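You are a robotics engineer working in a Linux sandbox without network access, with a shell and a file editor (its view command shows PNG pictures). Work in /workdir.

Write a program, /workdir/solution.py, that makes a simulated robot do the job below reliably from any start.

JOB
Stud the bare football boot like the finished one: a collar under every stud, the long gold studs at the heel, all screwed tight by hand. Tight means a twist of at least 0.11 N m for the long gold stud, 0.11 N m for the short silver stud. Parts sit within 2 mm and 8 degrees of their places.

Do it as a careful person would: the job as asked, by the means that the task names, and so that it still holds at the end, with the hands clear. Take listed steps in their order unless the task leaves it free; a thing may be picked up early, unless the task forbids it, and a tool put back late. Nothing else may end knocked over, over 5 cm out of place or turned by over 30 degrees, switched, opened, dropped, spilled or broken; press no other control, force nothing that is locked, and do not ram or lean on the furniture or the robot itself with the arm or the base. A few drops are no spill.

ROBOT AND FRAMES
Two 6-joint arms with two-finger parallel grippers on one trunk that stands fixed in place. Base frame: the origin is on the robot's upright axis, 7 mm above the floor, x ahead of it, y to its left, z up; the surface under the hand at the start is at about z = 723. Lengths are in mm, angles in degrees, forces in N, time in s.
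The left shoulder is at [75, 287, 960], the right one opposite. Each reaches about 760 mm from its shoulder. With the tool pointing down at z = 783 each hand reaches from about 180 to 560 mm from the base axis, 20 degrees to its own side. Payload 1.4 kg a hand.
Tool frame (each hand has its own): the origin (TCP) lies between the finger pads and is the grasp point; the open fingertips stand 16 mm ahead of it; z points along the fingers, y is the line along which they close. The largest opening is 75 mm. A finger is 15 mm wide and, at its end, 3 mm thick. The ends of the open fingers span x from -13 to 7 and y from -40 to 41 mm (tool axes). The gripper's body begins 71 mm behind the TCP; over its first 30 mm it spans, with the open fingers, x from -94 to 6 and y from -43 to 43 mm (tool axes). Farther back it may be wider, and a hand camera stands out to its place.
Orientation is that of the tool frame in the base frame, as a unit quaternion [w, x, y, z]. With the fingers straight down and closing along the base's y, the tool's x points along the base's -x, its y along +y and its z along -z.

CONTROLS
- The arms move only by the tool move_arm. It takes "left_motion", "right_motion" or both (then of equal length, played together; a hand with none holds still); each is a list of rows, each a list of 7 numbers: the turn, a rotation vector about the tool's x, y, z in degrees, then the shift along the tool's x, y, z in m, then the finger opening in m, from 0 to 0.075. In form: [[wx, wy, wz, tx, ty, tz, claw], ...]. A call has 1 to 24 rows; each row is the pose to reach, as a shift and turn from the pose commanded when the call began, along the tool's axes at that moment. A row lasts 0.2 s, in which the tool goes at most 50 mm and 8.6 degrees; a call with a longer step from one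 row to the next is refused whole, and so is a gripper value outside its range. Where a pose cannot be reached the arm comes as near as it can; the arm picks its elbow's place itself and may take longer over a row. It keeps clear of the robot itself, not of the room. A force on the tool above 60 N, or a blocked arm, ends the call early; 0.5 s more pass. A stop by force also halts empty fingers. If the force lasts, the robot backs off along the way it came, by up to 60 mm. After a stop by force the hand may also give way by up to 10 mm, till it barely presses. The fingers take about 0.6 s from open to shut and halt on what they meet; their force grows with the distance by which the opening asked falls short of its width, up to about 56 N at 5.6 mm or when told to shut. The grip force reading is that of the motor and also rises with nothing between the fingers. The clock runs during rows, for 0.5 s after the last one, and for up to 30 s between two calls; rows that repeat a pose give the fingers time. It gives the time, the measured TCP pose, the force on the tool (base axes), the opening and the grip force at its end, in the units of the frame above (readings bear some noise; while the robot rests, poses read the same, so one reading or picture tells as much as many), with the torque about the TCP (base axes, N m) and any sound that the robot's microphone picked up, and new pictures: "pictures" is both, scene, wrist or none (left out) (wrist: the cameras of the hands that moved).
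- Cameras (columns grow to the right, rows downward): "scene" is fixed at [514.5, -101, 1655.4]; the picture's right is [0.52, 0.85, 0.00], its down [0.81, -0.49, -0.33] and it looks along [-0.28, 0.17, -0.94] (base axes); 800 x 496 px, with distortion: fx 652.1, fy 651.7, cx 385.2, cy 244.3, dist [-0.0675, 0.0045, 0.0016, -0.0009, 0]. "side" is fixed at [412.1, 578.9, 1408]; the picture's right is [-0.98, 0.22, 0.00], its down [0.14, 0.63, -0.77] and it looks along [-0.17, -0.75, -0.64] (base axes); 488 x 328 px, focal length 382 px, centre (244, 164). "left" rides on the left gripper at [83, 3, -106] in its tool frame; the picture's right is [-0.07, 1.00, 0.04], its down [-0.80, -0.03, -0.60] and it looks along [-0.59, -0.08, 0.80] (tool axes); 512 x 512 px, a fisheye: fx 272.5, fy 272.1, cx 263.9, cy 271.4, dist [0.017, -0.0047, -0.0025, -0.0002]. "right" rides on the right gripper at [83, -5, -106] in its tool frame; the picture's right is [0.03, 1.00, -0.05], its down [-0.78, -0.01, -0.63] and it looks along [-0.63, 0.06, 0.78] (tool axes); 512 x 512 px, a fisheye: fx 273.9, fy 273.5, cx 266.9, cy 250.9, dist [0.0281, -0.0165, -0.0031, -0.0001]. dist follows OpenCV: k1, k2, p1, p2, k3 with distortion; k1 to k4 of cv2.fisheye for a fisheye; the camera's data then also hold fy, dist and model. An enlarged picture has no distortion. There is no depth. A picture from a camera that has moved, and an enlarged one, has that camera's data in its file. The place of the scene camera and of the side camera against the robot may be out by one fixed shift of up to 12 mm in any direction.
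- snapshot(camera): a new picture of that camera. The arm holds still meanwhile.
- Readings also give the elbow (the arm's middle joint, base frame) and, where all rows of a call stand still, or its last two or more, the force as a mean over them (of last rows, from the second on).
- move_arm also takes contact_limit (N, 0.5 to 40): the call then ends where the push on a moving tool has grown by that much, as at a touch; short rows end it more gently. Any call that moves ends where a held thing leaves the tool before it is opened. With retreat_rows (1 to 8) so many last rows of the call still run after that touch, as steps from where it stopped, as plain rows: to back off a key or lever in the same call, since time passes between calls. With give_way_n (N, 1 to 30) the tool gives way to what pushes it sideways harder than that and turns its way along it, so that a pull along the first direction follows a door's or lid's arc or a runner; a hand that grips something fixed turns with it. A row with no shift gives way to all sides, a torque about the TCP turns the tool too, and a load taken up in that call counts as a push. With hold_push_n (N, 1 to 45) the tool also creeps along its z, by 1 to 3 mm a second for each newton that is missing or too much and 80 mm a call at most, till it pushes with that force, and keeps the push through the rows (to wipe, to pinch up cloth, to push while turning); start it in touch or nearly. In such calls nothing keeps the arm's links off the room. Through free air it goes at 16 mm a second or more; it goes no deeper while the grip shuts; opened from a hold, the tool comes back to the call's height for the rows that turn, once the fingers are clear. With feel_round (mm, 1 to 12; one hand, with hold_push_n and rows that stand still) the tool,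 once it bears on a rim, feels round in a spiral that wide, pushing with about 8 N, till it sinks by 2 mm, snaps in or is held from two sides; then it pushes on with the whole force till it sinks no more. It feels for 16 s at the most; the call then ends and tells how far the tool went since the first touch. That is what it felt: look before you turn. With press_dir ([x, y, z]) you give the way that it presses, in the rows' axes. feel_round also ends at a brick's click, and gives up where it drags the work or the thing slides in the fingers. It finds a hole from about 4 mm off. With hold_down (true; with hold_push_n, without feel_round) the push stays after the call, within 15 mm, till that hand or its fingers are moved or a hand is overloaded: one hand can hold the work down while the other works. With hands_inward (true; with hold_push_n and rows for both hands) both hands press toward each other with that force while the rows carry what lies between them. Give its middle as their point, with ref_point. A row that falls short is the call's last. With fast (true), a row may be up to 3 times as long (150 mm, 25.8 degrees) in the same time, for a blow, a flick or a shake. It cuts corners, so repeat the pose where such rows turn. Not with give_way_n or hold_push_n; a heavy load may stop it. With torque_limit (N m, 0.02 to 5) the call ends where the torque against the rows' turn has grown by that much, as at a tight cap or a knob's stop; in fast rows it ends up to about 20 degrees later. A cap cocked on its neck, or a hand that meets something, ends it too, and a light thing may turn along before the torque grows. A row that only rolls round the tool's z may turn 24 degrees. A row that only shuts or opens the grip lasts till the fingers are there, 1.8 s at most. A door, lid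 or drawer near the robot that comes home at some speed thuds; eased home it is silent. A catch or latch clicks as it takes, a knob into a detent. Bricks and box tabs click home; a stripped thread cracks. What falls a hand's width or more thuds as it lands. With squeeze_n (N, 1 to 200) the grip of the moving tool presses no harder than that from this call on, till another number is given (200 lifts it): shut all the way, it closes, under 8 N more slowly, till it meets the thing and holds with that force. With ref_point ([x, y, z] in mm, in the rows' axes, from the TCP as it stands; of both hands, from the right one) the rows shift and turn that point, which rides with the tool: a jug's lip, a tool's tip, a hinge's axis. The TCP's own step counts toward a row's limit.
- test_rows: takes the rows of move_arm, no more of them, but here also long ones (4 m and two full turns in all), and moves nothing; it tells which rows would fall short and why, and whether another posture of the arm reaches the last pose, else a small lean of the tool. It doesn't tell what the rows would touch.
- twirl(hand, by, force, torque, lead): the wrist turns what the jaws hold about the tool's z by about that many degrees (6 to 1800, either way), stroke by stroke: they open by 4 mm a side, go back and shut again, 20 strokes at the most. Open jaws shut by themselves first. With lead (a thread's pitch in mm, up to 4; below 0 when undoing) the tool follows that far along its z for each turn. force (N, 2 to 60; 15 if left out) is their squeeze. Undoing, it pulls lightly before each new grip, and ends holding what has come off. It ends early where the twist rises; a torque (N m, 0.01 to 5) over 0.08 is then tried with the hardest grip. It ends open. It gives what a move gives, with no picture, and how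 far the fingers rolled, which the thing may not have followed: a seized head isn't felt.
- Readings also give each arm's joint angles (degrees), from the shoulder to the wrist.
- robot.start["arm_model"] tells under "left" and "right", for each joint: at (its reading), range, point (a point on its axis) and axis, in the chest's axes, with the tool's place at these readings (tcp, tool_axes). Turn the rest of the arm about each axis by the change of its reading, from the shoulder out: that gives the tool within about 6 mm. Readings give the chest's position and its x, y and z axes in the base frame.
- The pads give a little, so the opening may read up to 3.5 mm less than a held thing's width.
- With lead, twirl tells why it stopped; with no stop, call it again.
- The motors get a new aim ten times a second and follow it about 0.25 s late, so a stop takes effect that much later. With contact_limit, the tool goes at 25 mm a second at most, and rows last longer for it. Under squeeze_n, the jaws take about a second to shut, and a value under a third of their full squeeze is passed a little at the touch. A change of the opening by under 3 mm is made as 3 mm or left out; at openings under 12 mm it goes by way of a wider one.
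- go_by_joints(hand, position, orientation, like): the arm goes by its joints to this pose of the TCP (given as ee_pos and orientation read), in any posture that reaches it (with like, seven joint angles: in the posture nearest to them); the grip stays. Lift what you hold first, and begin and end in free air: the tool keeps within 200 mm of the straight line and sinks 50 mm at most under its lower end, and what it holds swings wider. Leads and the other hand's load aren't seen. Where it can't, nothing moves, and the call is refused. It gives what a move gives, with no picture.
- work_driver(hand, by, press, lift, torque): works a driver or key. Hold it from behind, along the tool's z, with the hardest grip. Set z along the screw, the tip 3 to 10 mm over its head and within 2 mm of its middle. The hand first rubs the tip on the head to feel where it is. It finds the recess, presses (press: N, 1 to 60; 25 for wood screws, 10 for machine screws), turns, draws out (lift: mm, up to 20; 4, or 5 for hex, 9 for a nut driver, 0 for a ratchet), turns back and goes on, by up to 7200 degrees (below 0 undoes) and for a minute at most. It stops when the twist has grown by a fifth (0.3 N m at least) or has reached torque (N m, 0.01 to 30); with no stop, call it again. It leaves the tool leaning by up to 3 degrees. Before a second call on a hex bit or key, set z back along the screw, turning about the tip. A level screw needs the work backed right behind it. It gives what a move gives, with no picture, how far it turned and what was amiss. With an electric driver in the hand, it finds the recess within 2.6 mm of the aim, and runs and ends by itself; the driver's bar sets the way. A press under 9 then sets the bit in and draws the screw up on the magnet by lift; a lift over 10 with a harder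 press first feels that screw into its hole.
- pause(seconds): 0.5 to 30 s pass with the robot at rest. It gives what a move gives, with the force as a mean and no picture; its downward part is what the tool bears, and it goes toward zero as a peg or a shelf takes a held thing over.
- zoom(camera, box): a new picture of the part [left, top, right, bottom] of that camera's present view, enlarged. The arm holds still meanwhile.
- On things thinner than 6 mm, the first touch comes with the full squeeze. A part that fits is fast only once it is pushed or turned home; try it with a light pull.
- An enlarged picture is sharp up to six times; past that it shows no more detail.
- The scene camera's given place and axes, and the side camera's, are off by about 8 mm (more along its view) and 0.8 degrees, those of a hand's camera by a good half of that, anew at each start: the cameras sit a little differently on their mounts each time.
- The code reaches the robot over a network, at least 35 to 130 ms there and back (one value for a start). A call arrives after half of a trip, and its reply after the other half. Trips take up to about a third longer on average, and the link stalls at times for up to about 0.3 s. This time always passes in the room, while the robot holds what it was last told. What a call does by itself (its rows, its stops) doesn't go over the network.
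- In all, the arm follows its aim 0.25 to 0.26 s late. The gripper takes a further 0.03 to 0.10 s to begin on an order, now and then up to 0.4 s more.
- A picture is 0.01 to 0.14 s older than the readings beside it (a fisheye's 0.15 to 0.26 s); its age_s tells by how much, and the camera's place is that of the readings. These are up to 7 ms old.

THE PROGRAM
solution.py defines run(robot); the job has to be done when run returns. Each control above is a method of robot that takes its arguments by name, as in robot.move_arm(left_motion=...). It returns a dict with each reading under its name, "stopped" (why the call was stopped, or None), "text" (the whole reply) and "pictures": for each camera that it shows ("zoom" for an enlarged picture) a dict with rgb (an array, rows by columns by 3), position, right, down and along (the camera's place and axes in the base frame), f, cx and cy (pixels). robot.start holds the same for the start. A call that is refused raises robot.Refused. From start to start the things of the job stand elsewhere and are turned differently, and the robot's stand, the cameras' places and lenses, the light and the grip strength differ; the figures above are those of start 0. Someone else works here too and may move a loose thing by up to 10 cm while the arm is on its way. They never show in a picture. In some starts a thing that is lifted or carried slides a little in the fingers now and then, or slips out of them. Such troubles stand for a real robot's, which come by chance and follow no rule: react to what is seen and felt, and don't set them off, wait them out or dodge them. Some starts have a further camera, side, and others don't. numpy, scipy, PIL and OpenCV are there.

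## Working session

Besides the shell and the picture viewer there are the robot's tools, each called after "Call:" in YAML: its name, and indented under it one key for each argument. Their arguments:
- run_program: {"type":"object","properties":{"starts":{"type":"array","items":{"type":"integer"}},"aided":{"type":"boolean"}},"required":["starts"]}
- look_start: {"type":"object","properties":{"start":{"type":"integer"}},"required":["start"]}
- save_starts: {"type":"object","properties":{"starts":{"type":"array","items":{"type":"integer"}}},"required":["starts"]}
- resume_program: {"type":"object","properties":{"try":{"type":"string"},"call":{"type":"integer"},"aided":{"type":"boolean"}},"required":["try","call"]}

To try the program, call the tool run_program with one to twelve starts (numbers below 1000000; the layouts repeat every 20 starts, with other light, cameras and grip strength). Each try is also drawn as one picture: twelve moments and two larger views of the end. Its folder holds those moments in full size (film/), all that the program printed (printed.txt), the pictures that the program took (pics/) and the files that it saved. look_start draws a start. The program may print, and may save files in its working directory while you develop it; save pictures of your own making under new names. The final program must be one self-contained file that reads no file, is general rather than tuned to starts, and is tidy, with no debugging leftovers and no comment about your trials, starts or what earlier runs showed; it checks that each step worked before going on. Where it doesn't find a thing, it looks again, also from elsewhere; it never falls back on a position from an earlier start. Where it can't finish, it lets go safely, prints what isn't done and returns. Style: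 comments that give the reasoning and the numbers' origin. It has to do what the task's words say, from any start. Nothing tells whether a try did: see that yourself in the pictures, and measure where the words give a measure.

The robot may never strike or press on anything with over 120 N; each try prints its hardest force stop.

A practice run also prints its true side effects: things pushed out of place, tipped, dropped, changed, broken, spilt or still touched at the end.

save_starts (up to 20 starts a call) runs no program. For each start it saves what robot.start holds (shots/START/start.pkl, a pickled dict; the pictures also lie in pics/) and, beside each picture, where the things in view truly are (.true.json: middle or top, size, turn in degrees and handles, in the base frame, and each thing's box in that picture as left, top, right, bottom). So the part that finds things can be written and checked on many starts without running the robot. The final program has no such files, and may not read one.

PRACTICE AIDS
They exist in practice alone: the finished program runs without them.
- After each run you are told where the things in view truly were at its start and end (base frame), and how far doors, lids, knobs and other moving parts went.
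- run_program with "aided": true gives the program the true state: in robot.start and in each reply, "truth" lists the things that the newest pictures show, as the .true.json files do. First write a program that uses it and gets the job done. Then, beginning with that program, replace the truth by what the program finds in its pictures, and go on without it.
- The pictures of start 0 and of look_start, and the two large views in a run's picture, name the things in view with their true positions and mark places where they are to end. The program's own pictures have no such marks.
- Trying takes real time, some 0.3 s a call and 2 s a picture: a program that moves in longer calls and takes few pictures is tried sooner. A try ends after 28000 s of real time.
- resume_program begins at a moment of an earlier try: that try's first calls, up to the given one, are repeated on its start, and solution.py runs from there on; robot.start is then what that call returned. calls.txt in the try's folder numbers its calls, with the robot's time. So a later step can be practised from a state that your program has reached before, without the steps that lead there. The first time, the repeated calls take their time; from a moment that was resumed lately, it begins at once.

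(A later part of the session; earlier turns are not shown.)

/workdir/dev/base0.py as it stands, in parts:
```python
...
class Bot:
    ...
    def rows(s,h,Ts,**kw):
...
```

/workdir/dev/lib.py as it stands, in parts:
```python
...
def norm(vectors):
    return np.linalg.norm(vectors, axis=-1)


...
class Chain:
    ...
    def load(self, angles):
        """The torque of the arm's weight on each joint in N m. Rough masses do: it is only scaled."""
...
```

```bash
cd /workdir && dev/tr 042_start119 1100 1400 'settle|look' | dev/sq | cut -c1-150 | head -90
```

```text
[1107] fitted short 34.60 [-.02 .18 8.37] [-.37 .04] free [-.2 .18 8.37]
[1108] closed 11.05 height 8.37 False 1449.60
[1117] tighten .34 [[.19, .24, .28, .36, .35, .44], [11.1, 11.1, 11.1, 11.1, 11.3, 11.3]] 20 .10
[1121] fitted short 39.75 [-.03 .26 8.25] [-.03 .02] free [-.13 .25 8.26]
[1124] STEP 2 short silver stud time 1460.10
[1124] grasp right short silver stud [-88.78 -330.42 -2.66] cost 103.09 gap 29 yaw -57.48 tilt 8.00 False
[1129] examine short silver stud 44.70 [.26 -.6 -.] [-.54 .84 .01] [-.55 .84 .01]
[1145] closed 12.83 22.60 [.22 .01 .41 .82 -.04 .28]
[1146] resting -82.67 7.33 302 73 right [58, 54, 63, 66]
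[1146] aside [-91. -340. -6.34] 60.00
[1156] grasp right short silver stud [-87.06 -334.64 -1.05] cost 5.49 gap 29 yaw -119.39 tilt -32.00 True
[1161] examine short silver stud 57.65 [1.49 1.33 -1.5] [-.49 -.87 -.03] [-.5 -.87 .01]
[1172] closed 12.83 22.00 [-.31 .72 -.44 .14 .17 -.11]
[1173] bring 2 short silver stud hold 57.96 run 9 corner [-1.16 . 12.18]
[1178] fitted collar 59.15 [. .12 -.53] [.56 -.06] free [.1 .12 -.57]
[1181] held [35.3] [.29 -.04 2.37 .88 -1.39] gap 12.83
[1181] off [-.04 5.73 40.42]
[1185] held [29.9] [.16 -.06 2.36 .9 -1.38] gap 12.83
[1185] off [-.07 -1.18 7.95]
[1190] held [32.8 6.71] [.1 -.07 2.37 .88 -1.43] gap 12.83
[1190] off [-.28 -.1 7.9]
[1191] down [-.39 .03 -.46]
[1192] turned [-.72 -2.17 -2.33] 13.03
[1193] pull [.89 -.13 6.83 .03 -.68 -.02] 12.83
[1197] fitted collar 46.85 [.02 . -.64] [.77 .06] free [.25 . -.69]
[1200] held [33.8 4.46] [.18 .03 .01 -.06 -.24] gap 12.83
[1200] off [-1.02 .74 30.75]
[1206] held [31.7 6.59] [-.45 -.01 .06 1.66 -.19] gap 12.83
[1206] off [-3.13 -3.1 9.48]
[1215] held [33.8 3.82] [-.04 .01 .01 . -.14] gap 12.83
[1215] off [.18 -.01 8.64]
[1216] down [1.14 .06 -.07]
[1217] turned [.47 -.16 -1.98] 13.03
[1218] pull [.73 -.15 6.39 .06 -.64 -.08] 12.83
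[1222] fitted collar 53.55 [.06 -.01 -.47] [1.05 .08] free [.75 -.03 -.63]
[1225] held [30.25] [-.13 .05 .15 .38 -2.24] gap 12.83
[1225] off [1.47 1.32 30.94]
[1231] held [26.4 12.67 6.42] [-.03 .05 .12 .88 -2.03] gap 12.83
[1231] off [-1.45 -1.11 7.89]
[1236] held [29.55 7.44] [-.15 .05 .14 .16 -2.15] gap 12.83
[1236] off [-.1 .16 8.63]
[1237] down [-1.12 .49 .03]
[1238] turned [-1.52 -1.22 -1.48] 12.83
[1239] pull [1.13 -.14 9.63 .08 -1. -.05] 12.63
[1243] fitted collar 54.05 [-.02 .03 -.66] [.71 .05] free [.08 .03 -.69]
[1246] held [37.5 11.14] [.95 -.01 .04 -.41 -.57] gap 12.63
[1246] off [-2.82 1.51 34.32]
[1252] held [33.2 10.67] [1.07 . .02 -.48 -.37] gap 12.63
[1252] off [-2.39 -3.76 8.53]
[1258] held [36.35 11.26] [1.15 -.02 .02 -.54 -.51] gap 12.63
[1258] off [.31 -.18 8.83]
[1259] down [2.8 -.11 .08]
[1260] turned [1.31 .81 -1.72] 12.63
[1261] pull [1.1 -.09 9.07 .06 -.89 -.02] 12.63
[1265] fitted collar 51.70 [.03 .05 -.53] [.84 .03] free [.32 .05 -.61]
[1268] held [39.75] [-.22 -.01 .01 -.36 .48] gap 12.63
[1268] off [4.54 3.13 32.24]
[1274] held [37.05] [-.17 -.02 -.01 -.26 .54] gap 12.63
[1274] off [-1.46 -4.24 10.29]
[1279] held [36.55] [-.26 -.01 .01 -.28 .5] gap 12.63
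[1279] off [-.26 .31 9.37]
[1283] held [35.05 13.73] [-.29 -.02 .01 -.31 .41] gap 12.63
[1283] off [-.4 -.08 8.79]
[1284] down [-2.33 -.44 -.21]
[1285] turned [-1.94 -1.85 -1.83] 12.63
[1286] pull [.98 .17 8.2 .15 -.81 -.] 12.63
[1287] trouble the thread of a short silver stud does not catch
[1288] SETBACK the thread of a short silver stud does not catch
[1288] STEP 2 short silver stud time 1699.40
[1311] found scene short silver stud [-54.35 -158.42 6.05] [.15 -.99 .] 60.25
[1311] found scene long gold stud [-14.79 -88.57 6.04] [-.35 -.94 .] 54.60
[1311] found scene short silver stud [-1.26 -163.76 6.05] [.28 .96 .01] 35.20
[1311] bring 2 short silver stud hold 54.06 run 9 corner [-2.36 .19 9.72]
[1316] fitted collar 59.35 [.05 .05 -.55] [.75 -.04] free [.4 .05 -.67]
[1319] held [29.35] [1.47 .03 -.07 -1.25 -.75] gap 12.63
[1319] off [-1.29 5.73 33.84]
[1323] held [24.4] [1.66 .02 -.1 -1.01 -1.] gap 12.63
[1323] off [-4.54 -5.4 5.46]
[1329] held [26.1] [1.61 .02 -.12 -1.12 -.69] gap 12.63
[1329] off [-.36 -.43 7.52]
[1334] held [25.05] [1.33 . -.07 -1.02 -1.06] gap 12.63
[1334] off [-.29 .29 7.73]
[1335] down [-.29 .28 -.13]
[1336] turned [-.71 -2.4 -2.18] 11.25
[1337] pull [1.11 -.24 7.26 .01 -.78 -.06] 11.25
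[1341] fitted collar 50.35 [.01 .27 -.52] [.71 -.1] free [.22 .27 -.58]
[1344] held [41.2] [.04 . -.16 -1.23 .26] gap 11.25
[1344] off [-1.08 .83 29.76]
[1350] held [38.2] [.07 .02 -.16 -1.13 .41] gap 11.25
[1350] off [-1.28 -3.29 7.6]
```

```bash
cd /workdir && cat dev/along2.py dev/near.py; timeout 250 dev/py dev/along2.py 042 | cut -c1-260
```

```text
import sys,re,glob,pickle,numpy as np
from scipy.spatial.transform import Rotation as Ro
R=[]
def T(o,h):
    w,*v=o[h+'_orientation'];M=np.eye(4);M[:3,:3]=Ro.from_quat([*v,w]).as_matrix();M[:3,3]=o[h+'_ee_pos'];return M
for d in sorted(glob.glob(f'/workdir/runs/{sys.argv[1]}*')):
    c=None;log=pickle.load(open(d+'/log.pkl','rb'))
    for l in open(d+'/trace.txt'):
        try: v=[np.array(x.split(),float) for x in re.findall(r'\[([-\d. e]*)\]',l)]
        except: continue
        w=l.split()
        if len(w)<2: continue
        k=int(v[0][0])
        if w[1]=='bring': c=np.zeros(5) if 'stud' in l else None;gold='gold' in l;c0=v[1];n=0;h=float(w[w.index('hold')+1]);sock=int(w[2]);tr=0
        elif c is None: continue
        elif w[1]=='held':
            c+=v[2];g=float(w[-1]);n+=1
        elif w[1]=='off': off=v[1];ko=k
        elif w[1]=='down':
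            dn=v[1];hand='left' if 'left_motion' in log[k][1] else 'right'
            if isinstance(log[k][2],str): continue
            kk=max(j for j in range(ko+1) if not isinstance(log[j][2],str) and hand+'_orientation' in log[j][2]);A,B=T(log[kk][2],hand),T(log[k][2],hand);t=log[ko][2]['truth']
            st=min((x for x in t if x['name'].endswith('stud')),key=lambda x:np.linalg.norm(x['centre']-A[:3,3]-14*A[:3,2]))
            co=min((x for x in t if x['name'].endswith('collar')),key=lambda x:np.linalg.norm(np.subtract(x['centre'],st['centre'])))
            tip=np.r_[st['centre'][:2],st['centre'][2]-st['size'][2]/2,1];tip=(B@np.linalg.inv(A)@tip)[:3]
            side=A[:3,1]*[1,1,0];side/=np.linalg.norm(side);ah=np.cross(side,[0,0,1])
            e=(tip-co['centre'])@np.c_[ah,side,[0,0,1]]
            t2=log[k][2]['truth'];s2=min((x for x in t2 if x['name']==st['name']),key=lambda x:np.linalg.norm(np.subtract(x['centre'],st['centre'])))
            R.append([int(d.split('start')[1]),k,sock,tr,gold,h,g,c[0],dn[0],e[0]-dn[0],e[1]-dn[1],e[2]-dn[2],dn[2],st['tilt'],s2['tilt'],np.nan]);tr+=1
        elif w[1]=='pull' and R and np.isnan(R[-1][-1]): R[-1][-1]=v[1][2]
        elif w[1]=='stroke': c=None
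R=np.array(R);np.set_printoptions(precision=1,suppress=True,linewidth=170,threshold=10**6)
np.save('/tmp/al.npy',R)
print('start k sock try gold hold gap corr dn err_a err_s err_z dnz tilt tilt2 pull')
for r in R: print(' '.join('%g'%round(x,1) for x in r))
F=R[(R[:,3]==0)&(abs(R[:,9])<5)]
print(len(F),'err',F[:,9].mean().round(2),F[:,9].std().round(2),'side',F[:,10].mean().round(2),F[:,10].std().round(2))
for b in (0,.25,.5,.75,1): print(b,(F[:,9]+b*F[:,7]).mean().round(2),(F[:,9]+b*F[:,7]).std().round(2))
# truth of the things near the TCP
import pickle,sys,numpy as np
d='/workdir/runs/'+sys.argv[1];log=pickle.load(open(d+'/log.pkl','rb'));h=sys.argv[2]
for k in map(int,sys.argv[3].split(',')):
    name,kw,o,n=log[k]
    p=next(log[j][2] for j in range(k,0,-1) if h+'_ee_pos' in log[j][2])
    print(k,name[:4],p[h+'_ee_pos'],p[h+'_contact_force'],p[h+'_grip_width'],[(x['name'].split()[1],*map(int,x['centre']),x['tilt']) for x in o.get('truth',[]) if np.linalg.norm(np.subtract(x['centre'],p[h+'_ee_pos']))<45],[(*map(int,x['centre']),x['yaw'],x['tilt']) for x in o.get('truth',[]) if 'bare' in x['name']])
start k sock try gold hold gap corr dn err_a err_s err_z dnz tilt tilt2 pull
101 461 0 0 1 57.9 12.9 -0.6 -0.2 -1 0.1 -0.2 -0.5 0 0 1.6
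101 731 3 0 1 57.9 12.9 6.3 0.3 -0.3 0.4 -0.7 -0.5 0 0 1.4
101 984 1 0 0 58.2 12.9 1.6 -0.1 -0.8 -0.3 -0.2 -0.6 1 0 1.9
101 1269 2 0 0 58.2 12.9 0.6 -0.7 0.6 -1.4 -1.4 -1.8 2 0 1.5
101 1568 4 0 0 58.3 12.9 0.4 -0.7 -0 0.6 -1.3 -0.6 2 0 1.2
101 1844 5 0 0 57.1 12.9 1.1 -0.4 -0.1 -0.8 -1.1 -0.7 1 0 1.7
104 379 0 0 1 57.7 13 2.4 -0.2 0.1 -0.9 -0.8 -0.4 1 0 1.2
104 723 1 0 0 57.8 13 3.9 -0.1 -0.1 0.1 -0.8 -0.3 0 0 1.6
104 1027 3 0 1 58.2 12.9 1.5 -0.4 0.3 0.2 -1.5 0.2 0 0 1.4
104 1308 2 0 0 58.4 12.9 1.8 -0.2 0.4 0.9 -0.8 -0.3 2 0 1.6
104 1608 4 0 0 62.4 12.9 4.6 -0.2 -0.6 0.2 -1.4 -0.1 1 0 1.1
104 1839 5 0 0 58.2 12.9 0.8 -0.4 -0 0.3 -0.4 -0.8 2 0 0.8
107 387 0 0 1 57.6 13 -0.1 -0.2 -0.4 -1 1.1 -0.7 2 0 0.5
107 810 1 0 0 57.6 13 -0.8 -0.7 0.7 -1.3 0.4 -0.1 1 0 0.5
107 1089 2 0 0 58.1 13 0.2 -0.7 1.5 -0 -0.2 -0.8 1 0 0.5
107 1385 3 0 1 58.5 13 0.8 -0.3 1.1 -1 0.1 -0.6 2 0 0.4
107 1700 4 0 0 58.2 13 1.2 -0.7 0.1 0.4 0.2 -0.4 2 0 1
107 2010 5 0 0 59.1 13 -4.3 0.5 -0.3 -0.3 0.4 -0.6 1 0 0.8
109 359 0 0 1 57.9 13 -3.5 -0.7 1.5 -0 0.4 -1.3 0 0 0.3
109 604 1 0 0 57.5 13 -3 -0.3 0.9 -0.1 0.3 -1.3 0 0 1
109 862 2 0 0 58.2 13 -2.1 -0.6 -1 0.2 0.4 -1.1 1 0 0.9
109 1111 3 0 1 58.3 13 -0.1 -0.6 0.4 -0 -0.2 -1.2 1 0 0.2
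109 1359 5 0 0 58.7 13 0.6 -0.5 1.3 0.1 0.1 -1.1 1 0 0.6
109 1603 4 0 0 57.9 13 -1.6 -0.3 -0.5 -0.6 -0.1 -1.1 0 0 0.5
117 386 0 0 1 58.8 12.8 -0.3 -0.3 0 -0.4 -0.4 -1.1 1 0 1.5
117 805 3 0 1 58 12.8 2.1 -0.6 0.1 0.9 -0.1 -1.2 1 0 1.2
117 1042 1 0 0 42.5 11.4 -0.4 -0.5 0.9 1.3 0.2 -1.2 2 0 1.5
117 1317 2 0 0 58.2 12.8 -1.8 -0.3 1.1 -0.1 -0.2 -1 2 0 1.3
117 1575 4 0 0 58 12.8 2.4 -0.5 -0.6 0.4 0 -1 2 0 1.7
117 1862 5 0 0 58.2 12.8 -2.1 0.2 -0.4 -0.1 -0.6 -1 2 0 2
118 426 0 0 1 59 12.9 -9.7 -0.9 -0.1 0.3 0.8 -2 1 0 0.7
118 736 1 0 0 41.8 12.7 -3.6 -0.3 -0 -0.7 0.2 -1.5 2 0 0.7
118 961 2 0 0 63.4 12.9 -9.5 0.1 1 -0.4 0.6 -1.6 1 0 0.9
118 1182 3 0 1 41.9 12.7 -1.4 -0.2 0.3 -0.5 0.2 -1 2 0 1.2
118 1451 4 0 0 57.8 12.9 -3 -0.6 0.8 0.2 0.4 -1.6 2 0 0.9
118 1691 5 0 0 58.3 12.9 -1.9 0.2 -1.2 0.1 -0.3 -1.2 1 0 0.9
119 544 0 0 1 63 12.8 -0.5 0.1 -0.2 -0.1 -0.5 -1.3 1 0 1.8
119 867 1 0 0 57.8 12.8 -0.2 -0.6 0.5 -0.4 -0 -1.8 1 0 1.4
119 1191 2 0 0 58 12.8 0.5 -0.4 0.3 -0.4 0.4 -0.5 2 3 6.8
119 1216 2 1 0 58 12.8 0.2 1.1 0.4 -1.3 -1 -0.1 1 2 6.4
119 1237 2 2 0 58 12.8 -0.1 -1.1 -0.2 -0.1 -0.6 0 2 3 9.6
119 1259 2 3 0 58 12.6 3.1 2.8 0.5 -1 -1 0.1 1 2 9.1
119 1284 2 4 0 58 12.6 2.2 -2.3 0.1 0.2 0.4 -0.2 1 2 8.2
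119 1335 2 0 0 54.1 12.6 6.1 -0.3 -0.1 -0.9 -0.7 -0.1 1 1 7.3
119 1359 2 1 0 54.1 11.2 6.4 1 -0.6 -0.7 -0.6 -0.4 1 4 1.7
119 1720 3 0 1 58.1 12.8 -0 -0 0.7 0.7 -0.2 -1.5 2 0 1.8
119 2084 4 0 0 58.2 12.8 0.6 -0.1 -0.7 -0.5 0 -1.9 2 0 1.3
119 2371 5 0 0 58.1 12.8 2.7 0.6 -0.2 0.4 -0.6 -1.4 1 0 1.8
82 381 0 0 1 63.3 13 1.4 -0.2 0.9 0.3 -0.4 -1.3 0 0 1.1
82 679 3 0 1 57.7 13 1.6 -0.3 1.1 0.3 0 -1.2 2 0 1
82 902 1 0 0 42.1 11.2 2.6 -1.1 0.8 0.3 -0.5 -1.3 1 0 1.1
82 1216 2 0 0 63.2 13 1 -0.3 0.6 -0 0 -1.1 0 0 1.1
82 1459 4 0 0 57.8 13 0.7 -0.8 0.6 1.5 -0.4 -1.2 2 0 1.2
82 1729 5 0 0 57.7 12.9 1.6 -0.8 -0.1 -0.1 -0.9 -1.4 1 0 1.2
86 485 0 0 1 63.6 11.2 8.3 0.2 -0.9 -0.2 -0.7 0.6 1 1 12.1
86 513 0 1 1 63.6 11.2 7.4 0.8 -1.4 -0.9 -1.1 -0.1 2 2 5.4
86 539 0 2 1 63.6 11.2 5.4 -0.4 -1.2 -1.6 -1 -0.3 2 3 1.7
86 966 1 0 0 63 12.7 -0.5 0.2 0.9 0.7 -0.8 -1.4 1 0 1.3
86 1358 2 0 0 62.9 12.7 0.6 -0.3 0.3 -0.4 -0.7 -0.7 0 0 1.5
86 1795 3 0 1 58.1 12.7 1.1 -0 -1.3 0.4 -0.8 0.6 2 2 1.3
86 2218 4 0 0 59.3 12.7 1.8 0.4 -0.6 -0.1 -0.1 -1.1 3 0 0.9
86 2740 5 0 0 57.8 12.7 1.6 -0.5 -2.3 0.1 -0.1 -0.4 2 3 1.4
88 386 0 0 1 58 13.1 2.3 -0.3 1.6 -0.3 0.3 -0.8 1 0 0.7
88 664 1 0 0 57.9 13.1 0.7 0.1 -0 0.1 -0.3 -0.8 1 0 1.5
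88 990 3 0 1 57.7 13.1 2.3 -0.8 -2.3 -0.5 -0.2 0.2 1 0 1.3
88 1218 2 0 0 66.2 13.1 0.8 -0.6 0.5 -0.1 -0.4 -0.8 1 0 1.5
88 1486 4 0 0 57.9 13.1 1.9 -0.5 0.1 0.1 -0.9 -0.5 2 0 1.1
88 1723 5 0 0 58.2 13.1 6.4 0.2 -0.8 0.6 -0.6 -0.3 2 0 1.1
93 539 0 0 1 57.5 12.8 1.2 0.3 1.3 -0.5 -0.4 -1.5 2 0 1.7
93 909 1 0 0 58 12.8 1 0.4 1.3 -0.1 -0.3 1.2 2 2 1.9
93 1275 2 0 0 47.4 11.1 21 -0.4 1.5 0.8 -0.3 -1.6 2 0 1.8
93 1737 3 0 1 58.2 12.8 0.4 -0.4 0.2 0.4 -0.7 -1.6 3 0 1.6
93 2067 4 0 0 57.5 12.8 0.4 -0.4 0.3 0.2 -0.3 -1 1 0 1.6
93 2363 5 0 0 56.8 12.8 3.4 -0.2 -0.3 0.2 -0.1 0.1 1 2 7.9
93 2394 5 1 0 56.8 12.8 3.4 1.9 -1.2 0.3 -0.5 0.4 2 1 9.4
93 2423 5 2 0 56.8 11.1 1.3 -0.8 -0.4 0.6 -0.2 -0.2 0 0 5
93 2445 5 3 0 56.8 11.1 2.5 2.3 -0.2 0.7 -0.6 0.3 2 3 5.4
93 2465 5 4 0 56.8 11.1 2.7 -2.6 1.1 1.4 -0.1 -0.3 2 1 8.3
93 2506 5 0 0 53.8 11.1 4.1 0.1 0 -0.4 0.2 -0.1 1 2 9.1
93 2534 5 1 0 53.8 11.1 -0.8 1.4 -0.9 -0.7 -0.2 -0.1 1 1 7
93 2556 5 2 0 53.8 11.1 -1.6 -1 0.1 -1.1 -0.1 -0.4 3 2 3.5
96 443 0 0 1 57.8 13 -0.9 0.2 0.4 0.7 0 -1.5 3 0 1.4
96 863 3 0 1 58.4 13 3.8 -0 -0.3 0.9 -0.5 -1.4 3 0 1.1
96 1226 1 0 0 62.6 13 2.1 0.4 0.8 -0.1 -0.9 -1.6 3 0 1.6
96 1576 2 0 0 58.2 13 1.4 -0.1 -1 0.5 -0.2 -1.7 3 0 1.7
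96 1828 4 0 0 57.9 13 -0 0.1 0.1 0.9 -0.6 -1.4 3 0 1.4
96 2099 5 0 0 59.4 13 0.2 -0.6 -0.5 -0.1 -0.1 -1.9 3 0 1.5
74 err 0.13 0.8 side 0.02 0.56
0 0.13 0.8
0.25 0.35 1.2
0.5 0.57 1.98
0.75 0.8 2.85
1 1.02 3.74
```

```bash
cd /workdir && cat > dev/phase.py <<'EOF'
import sys,re,glob,pickle,numpy as np
R=[]
for d in sorted(sum((glob.glob(f'/workdir/runs/{a}*') for a in sys.argv[1:]),[])):
    log=pickle.load(open(d+'/log.pkl','rb'));c=False;rows=[];fin=[]
    def stud(k):
        h='left' if 'left_motion' in log[k][1] else 'right';o=log[k][2]
        if isinstance(o,str) or 'truth' not in o: return None
        return min((x for x in o['truth'] if x['name'].endswith('stud')),key=lambda x:np.linalg.norm(np.subtract(x['centre'],o[h+'_ee_pos'])),default=None)
    for l in open(d+'/trace.txt'):
        try: v=[np.array(x.split(),float) for x in re.findall(r'\[([-\d. e]*)\]',l)];w=l.split();k=int(v[0][0])
        except: continue
        if w[1]=='bring': c='stud' in l;sock=int(w[2])
        elif w[1]=='down' and c and stud(k): s=stud(k);rows.append([int(d.split('start')[1]),k,sock,s['yaw'],s['tilt'],v[1][2],np.nan,np.nan,np.nan])
        elif w[1]=='turned' and rows: s=stud(k);rows[-1][6]=s['yaw'];rows[-1][7]=s['tilt']
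        elif w[1]=='pull' and rows and np.isnan(rows[-1][-1]): rows[-1][-1]=v[1][2]
        elif w[1]=='tighten' and float(w[2])>.16 and stud(k): fin.append(stud(k)['yaw'])
    if not fin: continue
    f=np.degrees(np.angle(np.exp(1j*np.radians(fin)).mean()))
    for r in rows: r[3]=(r[3]-f)%360;r[6]=(r[6]-f)%360;R.append(r)
R=np.array(R);R=R[np.argsort(R[:,3])]
print('start k sock yaw tilt dnz yaw2 tilt2 pull')
print('OK:',' '.join('%d'%r[3] for r in R if r[-1]<4 and r[4]==0))
for r in R:
    if not(r[-1]<4 and r[4]==0): print(' '.join('%g'%round(x,1) for x in r))
EOF
timeout 280 dev/py dev/phase.py 042 038 036
```

```text
start k sock yaw tilt dnz yaw2 tilt2 pull
OK: 0 2 5 9 12 12 21 22 23 23 25 27 28 29 29 31 32 35 44 47 50 51 52 66 66 67 67 71 72 72 79 84 94 94 96 97 99 99 102 102 102 103 103 104 106 106 107 109 110 110 113 114 117 118 118 118 119 119 129 131 132 136 138 141 143 144 154 156 160 161 169 171 171 172 173 174 175 178 180 182 189 193 193 202 205 211 212 214 217 217 220 224 225 226 227 228 229 230 231 234 240 240 241 242 244 245 245 245 245 246 246 248 248 249 249 251 252 254 256 256 257 258 260 263 264 266 266 272 275 278 283 285 285 286 286 288 290 293 294 296 297 298 299 299 300 300 300 303 303 305 305 306 307 308 309 309 309 311 312 313 313 313 314 315 315 316 316 316 318 324 324 324 325 326 327 329 331 334 337 338 340 342 345 345 348 349 349 352 353 354 356 356 359
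59 424 0 19.8 1 -0.3 310.8 0 1.9
66 381 0 21.8 2 -0.3 322.8 2 6.3
119 1191 2 35.1 3 -0.5 336.1 3 6.8
119 1216 2 37.1 2 -0.1 337.1 2 6.4
119 1237 2 44.1 3 0 344.1 2 9.6
119 1259 2 45.1 2 0.1 346.1 2 9.1
59 864 1 61.8 2 -0.6 2.8 0 1.9
59 2250 5 62.8 3 -0.4 3.8 3 11.3
59 1602 3 79.8 3 -0.2 53.8 0 1.3
59 1419 3 88 1 1.2 28 0 1.4
58 1169 3 93.8 23 0.1 33.8 23 7.2
119 1284 2 102.1 2 -0.2 45.1 1 8.2
119 1335 2 105.1 1 -0.1 68.1 1 7.3
93 2363 5 116.5 2 0.1 56.5 2 7.9
119 1359 2 131.1 4 -0.4 70.1 0 1.7
93 909 1 136.5 2 1.2 77.5 0 1.9
73 1314 3 138.5 2 3.8 nan nan nan
73 1321 3 139.5 2 4.4 nan nan nan
93 2556 5 140.5 2 -0.4 83.5 3 3.5
93 2445 5 143.5 3 0.3 84.5 3 5.4
93 2465 5 145.5 1 -0.3 85.5 1 8.3
93 2423 5 146.5 0 -0.2 87.5 0 5
93 2506 5 146.5 2 -0.1 86.5 2 9.1
93 2394 5 147.5 1 0.4 87.5 1 9.4
93 2534 5 148.5 1 -0.1 88.5 1 7
58 350 0 173.8 2 3.7 nan nan nan
58 362 0 174.8 2 4 nan nan nan
57 1648 5 194.4 2 0.1 136.4 3 7.7
57 1614 5 226.4 1 -0.2 167.4 2 5.6
66 1943 3 238.8 4 4.1 nan nan nan
66 1926 3 239.8 5 4.2 nan nan nan
66 1958 3 239.8 5 4.2 nan nan nan
66 1989 3 241.8 5 0.3 181.8 5 14.2
67 1418 4 250.7 7 4.7 nan nan nan
67 1408 4 252.7 7 4.7 nan nan nan
67 1496 4 252.7 6 4.6 nan nan nan
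67 1512 4 252.7 6 4.4 nan nan nan
67 1504 4 253.7 6 4.7 nan nan nan
67 1480 4 253.7 6 4.7 nan nan nan
67 1429 4 253.7 8 4.8 nan nan nan
67 1392 4 254.7 7 4.5 nan nan nan
67 1383 4 254.7 7 4.3 nan nan nan
67 1523 4 255.7 7 4.8 nan nan nan
57 2191 5 275.4 3 5.4 nan nan nan
57 2077 5 277.4 3 6 nan nan nan
57 2139 5 277.4 2 6.6 nan nan nan
57 1977 5 277.4 3 5.8 nan nan nan
57 2094 5 277.4 2 6 nan nan nan
57 2109 5 278.4 2 6 nan nan nan
57 1997 5 280.4 1 6.2 nan nan nan
57 2004 5 281.4 1 6.2 nan nan nan
57 346 0 281.4 2 -0 248.4 0 0.9
57 2036 5 281.4 3 6.2 nan nan nan
57 2025 5 281.4 2 6.3 nan nan nan
86 2740 5 293 3 -0.4 265 0 1.4
86 1795 3 315 2 0.6 273 0 1.3
86 539 0 335 3 -0.3 276 0 1.7
86 513 0 337 2 -0.1 277 2 5.4
86 485 0 344 1 0.6 284 1 12.1
69 1024 3 356.5 2 -0.1 329.5 0 0.2
```

```bash
cd /workdir && dev/tr 042_start93 2340 2570 'settle|look' | dev/sq | cut -c1-130 | grep -v fitted | head -90; dev/py dev/near.py 042_start93 right 2362,2363,2364,2365,2394,2395,2423,2424,2425,2506,2507,2556,2557,2558,2066,2067,2068; dev/py dev/near.py 042_start119 right 1190,1191,1192,1216,1217,1237,1238,1335,1336,1359,1360,1361,866,867,868
```

```text
[2347] held [27.8] [1.17 -.07 3.32 .26 -1.67] gap 12.76
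[2347] off [-3.31 7.23 37.92]
[2351] held [26.95] [.18 -.27 3.34 .33 -1.75] gap 12.76
[2351] off [-3.93 -5.11 6.22]
[2358] held [29.1 3.14] [1.12 -.08 3.33 .71 -1.49] gap 12.76
[2358] off [.79 .64 7.24]
[2362] held [27.75] [.93 -.06 3.35 .7 -1.52] gap 12.76
[2362] off [-.07 .38 6.74]
[2363] down [-.16 .23 .07]
[2364] turned [.69 -3.24 -1.02] 12.76
[2365] pull [.93 -.06 7.87 .17 -.82 -.09] 12.76
[2372] held [32.45 3.14] [.03 .04 .01 .1 -.04] gap 12.76
[2372] off [-.78 -.02 34.67]
[2378] held [27.8] [-.39 -.11 .04 -.31 -.32] gap 12.76
[2378] off [-2.02 -4.57 11.65]
[2388] held [28.75 2.93] [.09 -.04 -.04 .15 -.17] gap 12.76
[2388] off [.32 1.66 6.97]
[2393] held [31.4 7.9] [.24 .03 .01 .14 -.17] gap 12.76
[2393] off [.46 .23 8.61]
[2394] down [1.88 .06 .38]
[2395] turned [.63 -1.74 -1.3] 11.09
[2396] pull [1.29 .03 9.45 .21 -1.01 -.08] 11.09
[2403] held [37.15 16.11] [-.56 .03 -.2 .91 -1.16] gap 11.09
[2403] off [.73 .87 31.24]
[2409] held [29.15 13.52] [-.46 .07 -.15 .93 -1.41] gap 11.09
[2409] off [-1.38 -2.23 10.88]
[2418] held [28.65 13.39] [-.49 .05 -.17 .85 -1.33] gap 11.09
[2418] off [.37 .63 8.22]
[2422] held [29.65 15.81] [-.53 .03 -.19 1.01 -1.29] gap 11.09
[2422] off [.08 .11 7.97]
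[2423] down [-.8 .23 -.2]
[2424] turned [-1.08 -1.48 -1.38] 11.09
[2425] pull [.93 -.06 5.05 .08 -.55 -.08] 11.09
[2432] held [24.95 15.77] [.24 -.04 .03 -.09 -.54] gap 11.09
[2432] off [-2.65 1. 27.]
[2438] held [29.45 9.09] [.66 -.03 .05 -.35 -.73] gap 11.09
[2438] off [.36 -2.86 10.58]
[2444] held [28. 12.49] [.26 -.05 .04 -.2 -.39] gap 11.09
[2444] off [-.22 .01 8.01]
[2445] down [2.31 -.02 .31]
[2446] turned [2.46 -.28 -.92] 11.09
[2447] pull [.79 -.03 5.41 .11 -.58 -.07] 11.09
[2454] held [35.5 14.92] [.08 .03 -.03 -.12 .12] gap 11.09
[2454] off [5.21 -.23 30.1]
[2460] held [28.5 11.73] [.08 .11 -.02 .03 .11] gap 11.09
[2460] off [-.16 -1.78 9.29]
[2464] held [31.7 17.17] [.03 .26 -.06 .24 .28] gap 11.09
[2464] off [-.35 .21 7.77]
[2465] down [-2.59 .3 -.3]
[2466] turned [-1.69 -.82 -1.66] 11.09
[2467] pull [1.08 .3 8.29 .24 -.86 -.] 11.09
[2468] trouble the thread of a short silver stud does not catch
[2469] SETBACK the thread of a short silver stud does not catch
[2469] STEP 5 short silver stud time 3263.60
[2489] bring 5 short silver stud hold 53.78 run 13 corner [-2.71 -.33 9.64]
[2497] held [33.3 10.5] [1.34 -.25 -.01 -1.06 -.88] gap 11.09
[2497] off [1.53 2.01 40.47]
[2501] held [30.25] [1.52 -.2 -.04 -.93 -.81] gap 11.09
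[2501] off [.61 -.44 9.23]
[2505] held [27.8 11.6] [1.23 -.26 -.02 -1.08 -.73] gap 11.09
[2505] off [-.07 -.16 8.57]
[2506] down [.08 -.53 -.12]
[2507] turned [.15 -3.05 -1.19] 11.09
[2508] pull [1.44 .28 9.07 .24 -.96 -.03] 11.09
[2515] held [34.85 12.37] [-.96 .02 -.16 .26 .02] gap 11.09
[2515] off [-2.2 1.49 31.62]
[2521] held [35.3 17.17] [-1.74 -.28 -.08 -.41 -.89] gap 11.09
[2521] off [-2.58 -4.7 9.64]
[2525] held [31.35 14.32] [-.7 .04 -.16 .43 -.04] gap 11.09
[2525] off [.65 .8 8.91]
[2529] held [30.35 10.41] [-.77 .03 -.16 .53 -.06] gap 11.09
[2529] off [.13 .43 8.37]
[2533] held [29.85 11.94] [-.75 .03 -.16 .57 -.06] gap 11.09
[2533] off [.2 .07 8.44]
[2534] down [1.41 .54 -.09]
[2535] turned [-.55 -.52 -1.4] 11.09
[2536] pull [1.14 -.37 7.03 .04 -.79 -.11] 11.09
[2543] held [34. 18.15] [-.26 .02 -.23 1.09 -1.23] gap 11.09
[2543] off [1.25 .74 29.28]
[2549] held [26.15 5.74] [-.24 .02 -.23 .77 -1.12] gap 11.09
[2549] off [-.12 -3.1 10.]
[2555] held [28. 14.11] [-.23 .01 -.24 .81 -1.18] gap 11.09
[2555] off [.28 -.08 7.6]
[2556] down [-.98 .92 -.37]
[2557] turned [-1.42 .66 -1.47] 11.09
[2558] pull [.79 .18 3.54 .1 -.42 -.01] 11.09
[2560] stroke right 13 48.00 68.42
[2569] closed 12.87 height 12.26 True 3377.20
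[2570] ran [.48 -1.28 -1.79] 13.08 .02
2362 zoom [588.2, -175.6, 918.4] [1.3, 0.3, 0.3] 12.2 [('collar', 596, -169, 889, 0), ('silver', 596, -169, 906, 1)] [(615, -94, 815, -85.0, 0)]
2363 move [587.8, -175.6, 911.9] [-3.2, 0.2, -0.6] 12.2 [('collar', 596, -169, 889, 0), ('silver', 596, -169, 900, 2)] [(615, -94, 815, -85.0, 0)]
2364 move [584.7, -162.6, 912.0] [-2.8, -0.7, 1.5] 12.2 [('collar', 596, -169, 889, 0), ('silver', 596, -169, 900, 2), ('silver', 590, -123, 894, 0)] [(615, -94, 815, -85.0, 0)]
2365 move [585.8, -163.7, 919.7] [-2.2, -0.1, -2.2] 12.2 [('collar', 596, -169, 889, 0), ('silver', 597, -169, 906, 2)] [(615, -94, 815, -85.0, 0)]
2394 move [588.6, -174.5, 911.7] [-5.7, 0.2, -0.6] 10.8 [('collar', 596, -169, 889, 0), ('silver', 597, -169, 900, 1)] [(615, -94, 815, -85.0, 0)]
2395 move [584.4, -161.6, 911.7] [-0.5, -0.1, 3.2] 10.6 [('collar', 589, -124, 889, 0), ('collar', 597, -169, 889, 0), ('silver', 596, -169, 900, 1), ('silver', 590, -123, 894, 0)] [(615, -94, 815, -85.0, 0)]
2423 move [588.0, -175.0, 912.2] [-5.9, -0.1, -0.8] 10.6 [('collar', 597, -169, 889, 0), ('silver', 596, -169, 900, 0)] [(615, -94, 815, -85.0, 0)]
2424 move [584.2, -161.9, 912.4] [1.0, 0.0, 2.3] 10.6 [('collar', 589, -124, 889, 0), ('collar', 597, -169, 889, 0), ('silver', 596, -169, 900, 0), ('silver', 590, -123, 894, 0)] [(615, -94, 815, -85.0, 0)]
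2425 move [585.5, -163.0, 917.4] [1.3, 0.8, -1.4] 10.6 [('collar', 597, -169, 889, 0), ('silver', 597, -169, 904, 0)] [(615, -94, 815, -85.0, 0)]
2506 move [588.2, -177.1, 912.3] [-2.4, 0.8, -0.5] 10.6 [('collar', 596, -168, 889, 0), ('silver', 596, -169, 899, 2)] [(615, -94, 815, -85.0, 0)]
2507 move [584.9, -162.9, 912.3] [-0.8, -0.2, 1.9] 10.6 [('collar', 597, -169, 889, 0), ('silver', 596, -169, 899, 2), ('silver', 590, -123, 894, 0)] [(615, -94, 815, -85.0, 0)]
2556 move [587.7, -174.9, 912.5] [-7.6, -0.4, -1.0] 10.6 [('collar', 597, -170, 889, 0), ('silver', 597, -169, 899, 2)] [(615, -94, 815, -85.0, 0)]
2557 move [584.2, -161.3, 912.8] [-1.0, 0.0, 1.0] 10.6 [('collar', 590, -124, 889, 0), ('collar', 596, -169, 889, 0), ('silver', 597, -169, 899, 3), ('silver', 590, -123, 894, 0)] [(615, -94, 815, -85.0, 0)]
2558 move [585.2, -162.8, 916.5] [-3.0, -1.1, -2.1] 10.6 [('collar', 596, -169, 889, 0), ('silver', 597, -169, 902, 3)] [(615, -94, 815, -85.0, 0)]
2066 zoom [583.9, -131.0, 922.7] [1.2, -0.1, 0.1] 12.2 [('collar', 590, -124, 889, 0), ('silver', 591, -124, 907, 1)] [(615, -95, 815, -85.0, 0)]
2067 move [582.7, -130.5, 914.0] [-0.5, 0.1, 0.2] 12.2 [('collar', 590, -124, 889, 0), ('silver', 590, -124, 898, 0)] [(615, -95, 815, -85.0, 0)]
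2068 move [578.5, -118.8, 913.5] [1.0, -0.1, 2.6] 12.2 [('collar', 590, -124, 889, 0), ('silver', 590, -124, 898, 0)] [(615, -95, 815, -85.0, 0)]
1190 zoom [645.4, -123.2, 932.4] [-1.4, 0.8, 0.0] 13.0 [('collar', 655, -110, 896, 0), ('silver', 656, -110, 916, 2)] [(611, -41, 818, -77.0, 0)]
1191 move [645.0, -123.5, 924.0] [-5.7, -0.2, -1.0] 13.2 [('collar', 655, -110, 896, 0), ('silver', 655, -110, 907, 3)] [(611, -41, 818, -77.0, 0)]
1192 move [644.5, -109.7, 917.4] [0.7, -0.4, 1.4] 13.2 [('collar', 654, -110, 896, 0), ('silver', 655, -110, 907, 3)] [(611, -41, 818, -77.0, 0)]
1216 move [644.8, -121.1, 924.0] [-5.2, -0.6, -1.1] 13.2 [('collar', 656, -110, 896, 0), ('silver', 656, -110, 908, 2)] [(612, -41, 818, -76.0, 0)]
1217 move [644.7, -107.4, 917.5] [-0.5, -0.7, 0.5] 13.2 [('collar', 656, -110, 896, 0), ('silver', 656, -110, 908, 2)] [(612, -41, 818, -76.0, 0)]
1237 move [645.2, -122.0, 924.4] [-1.2, -0.4, 0.9] 13.0 [('collar', 656, -110, 896, 0), ('silver', 656, -110, 908, 3)] [(612, -41, 818, -76.0, 0)]
1238 move [644.4, -108.9, 918.0] [-1.3, -0.6, 1.0] 13.0 [('collar', 655, -110, 896, 0), ('silver', 655, -110, 908, 2)] [(612, -41, 818, -76.0, 0)]
1335 move [644.1, -123.2, 924.5] [-3.8, 0.1, 0.2] 12.8 [('collar', 655, -110, 896, 0), ('silver', 656, -110, 908, 1)] [(612, -41, 818, -76.0, 0)]
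1336 move [643.3, -108.7, 917.9] [1.5, 0.6, 2.1] 11.4 [('collar', 655, -110, 896, 0), ('silver', 656, -110, 907, 1)] [(612, -41, 818, -76.0, 0)]
1359 move [645.3, -122.4, 924.2] [-5.0, -1.9, 0.0] 11.7 [('collar', 657, -110, 896, 0), ('silver', 657, -109, 908, 4)] [(613, -41, 818, -76.0, 0)]
1360 move [643.1, -107.8, 916.4] [-7.1, -3.1, -0.4] 11.4 [('collar', 606, -122, 896, 0), ('collar', 658, -110, 896, 0), ('silver', 657, -109, 906, 0)] [(613, -41, 818, -76.0, 0)]
1361 move [644.2, -109.0, 918.4] [5.8, 2.2, -0.4] 11.4 [('collar', 658, -110, 896, 0), ('silver', 657, -109, 906, 0)] [(613, -41, 818, -76.0, 0)]
866 zoom [636.1, -74.6, 934.4] [-3.1, 0.0, -1.9] 13.0 [('collar', 646, -62, 896, 0), ('silver', 647, -62, 915, 1)] [(611, -42, 818, -77.0, 0)]
867 move [635.6, -74.7, 925.3] [-4.4, -0.9, 0.0] 13.0 [('collar', 646, -62, 896, 0), ('silver', 647, -62, 906, 0)] [(611, -42, 818, -77.0, 0)]
868 move [636.8, -59.8, 917.4] [2.6, 2.3, 2.5] 13.0 [('collar', 646, -62, 896, 0), ('silver', 647, -62, 906, 0)] [(611, -42, 818, -77.0, 0)]
```

```bash
cd /workdir && grep -n "THREAD_LENGTH =\|^BUSH\|^COLLAR\|^SINK\|^HEX\|PAD_CORNER =" dev/lib.py; cat > dev/deep.py <<'EOF'
import sys,re,glob,numpy as np
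R=[]
for d in sorted(sum((glob.glob(f'/workdir/runs/{a}*') for a in sys.argv[1:]),[])):
    c=None
    for l in open(d+'/trace.txt'):
        try: v=[np.array(x.split(),float) for x in re.findall(r'\[([-\d. e]*)\]',l)];w=l.split();k=int(v[0][0]);w[1]
        except: continue
        if w[1]=='bring': c=v[1] if 'stud' in l else None;h=float(w[w.index('hold')+1]);n=0
        elif c is None: continue
        elif w[1]=='held': cor=v[2];g=float(w[-1])
        elif w[1]=='down': R.append([int(d.split('start')[1]),k,n,h,g,c[2]-cor[2],c[0]-cor[0],cor[2],v[1][2],np.nan]);n+=1
        elif w[1]=='pull' and R and np.isnan(R[-1][-1]): R[-1][-1]=v[1][2]
        elif w[1]=='stroke': c=None
R=np.array(R);R=R[np.argsort(R[:,5])]
print('start k try hold gap cornerz cornerx corr dnz pull')
for r in R[:48]: print(' '.join('%g'%round(x,1) for x in r))
F=R[(R[:,2]==0)&(R[:,3]>52)];print(np.percentile(F[:,5],[2,10,25,50,75,90,98]).round(1),np.percentile(F[:,7],[2,10,25,50,75,90,98]).round(1))
EOF
dev/py dev/deep.py 042 038
```

```text
180:HEX_FLATS, HEX_CORNERS, HEX_LENGTH, THREAD_LENGTH = 12.1, 14.0, 7.8, 9.0
203:COLLAR = Shape("collar", [lathe([(9.2, 0), (9.2, 4.0), (8.0, 8.85)]), BORE], ORANGE)
204:BUSH = Shape("bush", [lathe([(4.7, 0), (4.7, 3.5), (4.0, 4.1)])], BRASS, 0.8)
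211:SINK = 0.5  # a loose collar beds so far into its socket
538:PAD_CORNER = np.array([5.5, 0, 15])  # the fingertips' corner on the camera's side: the grip frame's origin
start k try hold gap cornerz cornerx corr dnz pull
93 2363 0 56.8 12.8 9.4 -2.4 3.4 0.1 7.9
93 2506 0 53.8 11.1 9.7 -3.9 -0 -0.1 9.1
88 990 0 57.7 13.1 9.7 -2.1 2.3 0.2 1.3
119 1335 0 54.1 12.6 9.8 -3.7 -0.1 -0.1 7.3
93 2534 1 53.8 11.1 9.8 -2 -0.2 -0.1 7
119 1191 0 58 12.8 9.8 -1.3 2.4 -0.5 6.8
93 2556 2 53.8 11.1 9.9 -2.5 -0.2 -0.4 3.5
119 1359 1 54.1 11.2 9.9 -2.6 -0.2 -0.4 1.7
86 485 0 63.6 11.2 9.9 -3.5 1.9 0.6 12.1
86 903 0 63.2 12.7 11.2 -0.1 1.3 -1 1
119 2371 0 58.1 12.8 11.2 -2.3 1.4 -1.4 1.8
82 381 0 63.3 13 11.3 -1.2 1.5 -1.3 1.1
66 1144 0 63.2 12.8 11.3 0.7 1 -0.8 1
66 1957 0 58 12.8 11.3 -1.4 1.1 -1.3 1.2
117 1317 0 58.2 12.8 11.4 -0.8 1.4 -1 1.3
107 1089 0 58.1 13 11.5 -1.4 1 -0.8 0.5
119 544 0 63 12.8 11.5 -0.4 1 -1.3 1.8
88 664 0 57.9 13.1 11.5 -1.9 0.8 -0.8 1.5
101 1568 0 58.3 12.9 11.6 -1.9 0.6 -0.6 1.2
84 583 0 58 12.9 11.6 -1.7 0.5 -0.5 2.1
96 863 0 58.4 13 11.7 -2.3 0.6 -1.4 1.1
93 489 0 57.7 12.8 11.7 -1.4 0.9 -1.3 1.3
57 1866 0 57.6 13 11.8 -2.2 0.7 -0.9 1.9
93 909 0 58 12.8 11.8 -1.6 0.8 1.2 1.9
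82 595 0 58.2 12.9 11.8 -2.8 1 -0.8 0.9
101 1844 0 57.1 12.9 11.8 -1.8 0.6 -0.7 1.7
69 419 0 58.1 12.8 11.8 -2 0.5 -0.8 0.3
86 513 1 63.6 11.2 11.8 -0.2 -0 -0.1 5.4
59 661 0 57.7 13 11.8 -0.4 -0.1 -2 1.1
96 1576 0 58.2 13 11.9 -1.9 1.2 -1.7 1.7
86 2218 0 59.3 12.7 11.9 -1.8 0.6 -1.1 0.9
104 1027 0 58.2 12.9 11.9 -1.6 0.7 0.2 1.4
96 443 0 57.8 13 12 -0.9 0.9 -1.5 1.4
85 1264 0 57.9 12.9 12 -2.4 -0.5 -1.3 1.6
84 345 0 58.3 12.9 12 -1.6 0.4 -0.5 1.2
58 1147 0 58 12.7 12 -2.4 0.6 -1.6 1.1
66 2388 0 57.7 12.8 12 -1.6 1 -1 0.8
119 1720 0 58.1 12.8 12 -1.1 0.5 -1.5 1.8
119 1237 2 58 12.8 12 -1 0.1 0 9.6
109 1603 0 57.9 13 12 -1.1 1 -1.1 0.5
82 1103 0 57.8 12.9 12.1 -2.6 -0.2 -1 1.2
69 635 0 57.9 12.8 12.1 -1.8 0.5 -1.1 1.1
109 604 0 57.5 13 12.1 -0.6 0.6 -1.3 1
104 723 0 57.8 13 12.1 -3 0.7 -0.3 1.6
104 1608 0 62.4 12.9 12.1 -1.5 0.9 -0.1 1.1
86 539 2 63.6 11.2 12.1 0 -0.3 -0.3 1.7
66 1583 0 58.2 12.8 12.1 -2.1 0.6 -0.7 1.2
93 539 0 57.5 12.8 12.2 -1.6 0.3 -1.5 1.7
[ 9.7 11.5 12.  12.6 13.  13.6 14.4] [-1.4 -0.6 -0.1  0.1  0.6  1.   2.1]
```

```bash
cd /workdir && dev/tr 042_start86 2215 2300 | dev/sq | cut -c1-220 | head -50; dev/tr 042_start86 2520 2700 'settle|look' | dev/sq | cut -c1-170 | tail -22; dev/tr 042_start93 1560 1680 'look' | dev/sq | cut -c1-170 | head -40
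```

```text
[2216] look 12 missing -12 [-.03 .01 .14] boot [-.85 2.18 -.39]
[2217] held [27.45 8.37] [.4 .03 .57 2.47 -1.67] gap 12.71
[2217] off [.25 .03 8.57]
[2218] down [.37 -.02 -1.11]
[2219] turned [-.23 -2.71 -2.14] 11.24
[2220] pull [.11 .43 .93 .02 -.11 .02] 11.24
[2222] stroke right 7 42.00 39.94
[2226] look 13 missing -12 [-.4 -1.7 -.06] boot [-.99 2.14 -.43]
[2227] fitted short 44.45 [.03 -.11 12.63] [.16 -.07] free [.09 -.11 12.62]
[2228] settle 1 [-.17 .24 -1.14 -.47 .49 .13]
[2229] closed 11.24 height 12.63 True 3026.50
[2230] ran [.05 -1.96 -.04] 11.24 -.01
[2234] look 14 missing -12 [.27 -1.27 .36] boot [-1.1 2.07 -.45]
[2235] fitted short 43.60 [.05 -.11 12.51] [.09 -.07] free [.12 -.11 12.49]
[2236] settle 1 [.85 .32 -.3 -.28 .3 .23]
[2237] closed 11.44 height 12.51 True 3038.40
[2238] ran [-.86 -1.14 -.03] 11.44 -.03
[2242] look 14 missing -12 [.02 -1.22 .25] boot [-1.23 2.05 -.49]
[2243] fitted short 43.45 [.04 -.09 12.38] [-.02 -.12] free [.11 -.08 12.37]
[2245] settle 2 [.37 -.16 -1.08 .1 .88 .]
[2246] BALK [14.3 49.82 52.63 38.73 64.96 -30.22] ["right joints allow a turn about the tool's z of: [150.0, -80.0]", 'stopped in row 1 (right hand): the held thing left 
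[2246] SETBACK the right hand has lost its hold
[2246] STEP 4 short silver stud time 3051.80
[2268] found scene short silver stud [-52.09 -312.08 -2.6] [-.97 -.23 -.] 48.85
[2269] stroke right 7 42.00 39.98
[2274] look 13 missing -12 [-.74 3.47 .42] boot [-1.11 1.74 -.37]
[2284] settle 8 [-1.96 1.31 -6.52 .93 .12 .21]
[2287] look 13 missing -12 [.77 -4.41 .19] boot [-1.28 2.06 -.38]
[2291] settle 3 [-.2 .33 -.7 -1.39 1.53 -.79]
[2296] settle 5 [-.03 .3 -.13 -.16 .66 -.52]
[2296] settle 0 [-.03 .3 -.13 -.16 .66 -.52]
[2300] look 14 missing -12 [-.79 3.94 -.31] boot [-.95 2.13 -.41]
[2548] fitted short 36.15 [-.03 -.08 8.65] [.11 -.01] free [-.1 -.08 8.66]
[2557] closed 11.44 height 8.65 True 3488.50
[2558] ran [.04 -1.88 .28] 11.44 .02
[2563] fitted short 32.80 [-.04 -.06 8.57] [.15 .04] free [-.14 -.05 8.59]
[2567] closed 11.14 height 8.57 False 3502.00
[2584] fitted short 27.55 [-.12 -.03 8.43] [.7 .3] free [-.5 -.02 8.51]
[2588] closed 10.95 height 8.43 False 3522.30
[2605] fitted short 33.60 [-.08 -.02 8.35] [.08 .04] free [-.32 -.02 8.4]
[2608] closed 11.14 height 8.35 False 3541.10
[2615] tighten .33 [[.27, .29, .35, .36, .39, .44], [11.1, 11.1, 11.2, 11.2, 11.2, 11.7]] 30 .11
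[2619] fitted short 31.90 [-.33 .05 8.44] [-.03 .15] free [-1.6 .08 8.69]
[2622] STEP 5 short silver stud time 3550.20
[2622] SETBACK no hand can get at a short silver stud
[2622] STEP 5 short silver stud time 3550.20
[2645] found scene short silver stud [-52.98 -308.34 6.07] [-.97 -.23 .] 47.95
[2645] grasp right short silver stud [-52.98 -308.34 6.07] cost 104.22 gap 29 yaw 13.50 tilt 8.00 False
[2650] examine short silver stud 40.60 [-.6 -.65 -.21] [-.97 -.23 .] [-.98 -.22 .]
[2667] closed 12.71 24.20 [-.6 .15 -.19 .32 .28 .42]
[2668] resting -82.21 7.79 288 74 right [58, 54, 63, 66]
[2668] aside [-63. -340. -6.94] 60.00
[2678] grasp right short silver stud [-61.75 -336.88 -1.76] cost 5.62 gap 29 yaw -120.11 tilt -32.00 True
[2683] examine short silver stud 47.20 [1.16 2.99 -1.11] [-.5 -.87 .01] [-.51 -.86 .01]
[1561] fitted short 30.40 [-.21 .05 8.31] [-.2 .05] free [-1.27 .05 8.42]
[1561] settle 0 [.12 .15 -.22 -.27 .07 .]
[1562] closed 10.88 height 8.31 False 2033.40
[1579] fitted short 33.05 [-.22 .01 8.21] [-.34 .09] free [-1.43 .01 8.34]
[1579] settle 0 [-.13 .79 -.91 .08 . .06]
[1580] closed 11.09 height 8.21 False 2049.80
[1587] tighten .24 [[.26, .32, .34, .36, .33, .33], [11.1, 11.1, 11.1, 11.1, 11.3, 11.7]] 42 .12
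[1591] fitted short 36.55 [-.19 -.18 8.18] [-.17 .08] free [-1.22 -.17 8.29]
[1594] STEP 3 long gold stud time 2058.70
[1594] grasp right long gold stud [-9.27 -70.73 6.04] cost 122.11 gap 33 yaw 133.18 tilt -24.00 False
[1600] examine long gold stud 63.40 [.14 -.28 -.35] [-.55 .84 .02] [-.55 .84 -.]
[1607] settle 3 [-.28 -.61 -.61 -.2 -.61 -.08]
[1620] settle 8 [-.13 -.28 1.67 -1.65 .36 2.66]
[1620] settle 0 [-.13 -.28 -.33 -1.65 .36 2.66]
[1620] settle 0 [-.13 -.28 -.33 -1.65 .36 2.66]
[1621] closed .00 .10 [5.73 3.23 8.41 -.26 .12 -2.66]
[1622] SETBACK the fingers did not get hold of a long gold stud
[1622] STEP 3 long gold stud time 2096.20
[1644] found scene long gold stud [.27 -74.27 6.02] [-.6 .8 .02] 53.95
[1644] found scene short silver stud [-59.18 -159.76 6.06] [-1. .03 .03] 41.90
[1644] found scene short silver stud [-124.33 -258.8 6.04] [-.23 -.97 -.01] 25.60
[1644] grasp right long gold stud [.27 -74.27 6.02] cost 131.81 gap 41 yaw -2.99 tilt 44.00 False
[1649] examine long gold stud 52.55 [-.5 -.31 -.49] [-.6 .8 .02] [-.6 .8 .]
[1654] settle 1 [-.56 .4 -.77 -.12 -.91 -.21]
[1662] settle 4 [-.17 -.23 -.12 -.21 -.83 .22]
[1670] settle 7 [1.05 .1 -.41 -.27 -1.24 .55]
[1670] settle 0 [1.05 .1 -.41 -.27 -1.24 .55]
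[1671] closed 12.87 18.50 [-1.03 -.11 .42 .32 1.22 -.56]
[1672] resting -47.23 42.77 318 53 right [58, 54, 63, 66]
[1672] aside [-119. -60. 2.37] -40.00
[1678] settle 1 [1.54 -1.56 -.11 -2.01 -2.33 -.25]
[1680] grasp right long gold stud [-119.4 -59.39 7.54] cost 5.45 gap 29 yaw 140.25 tilt -32.00 True
```

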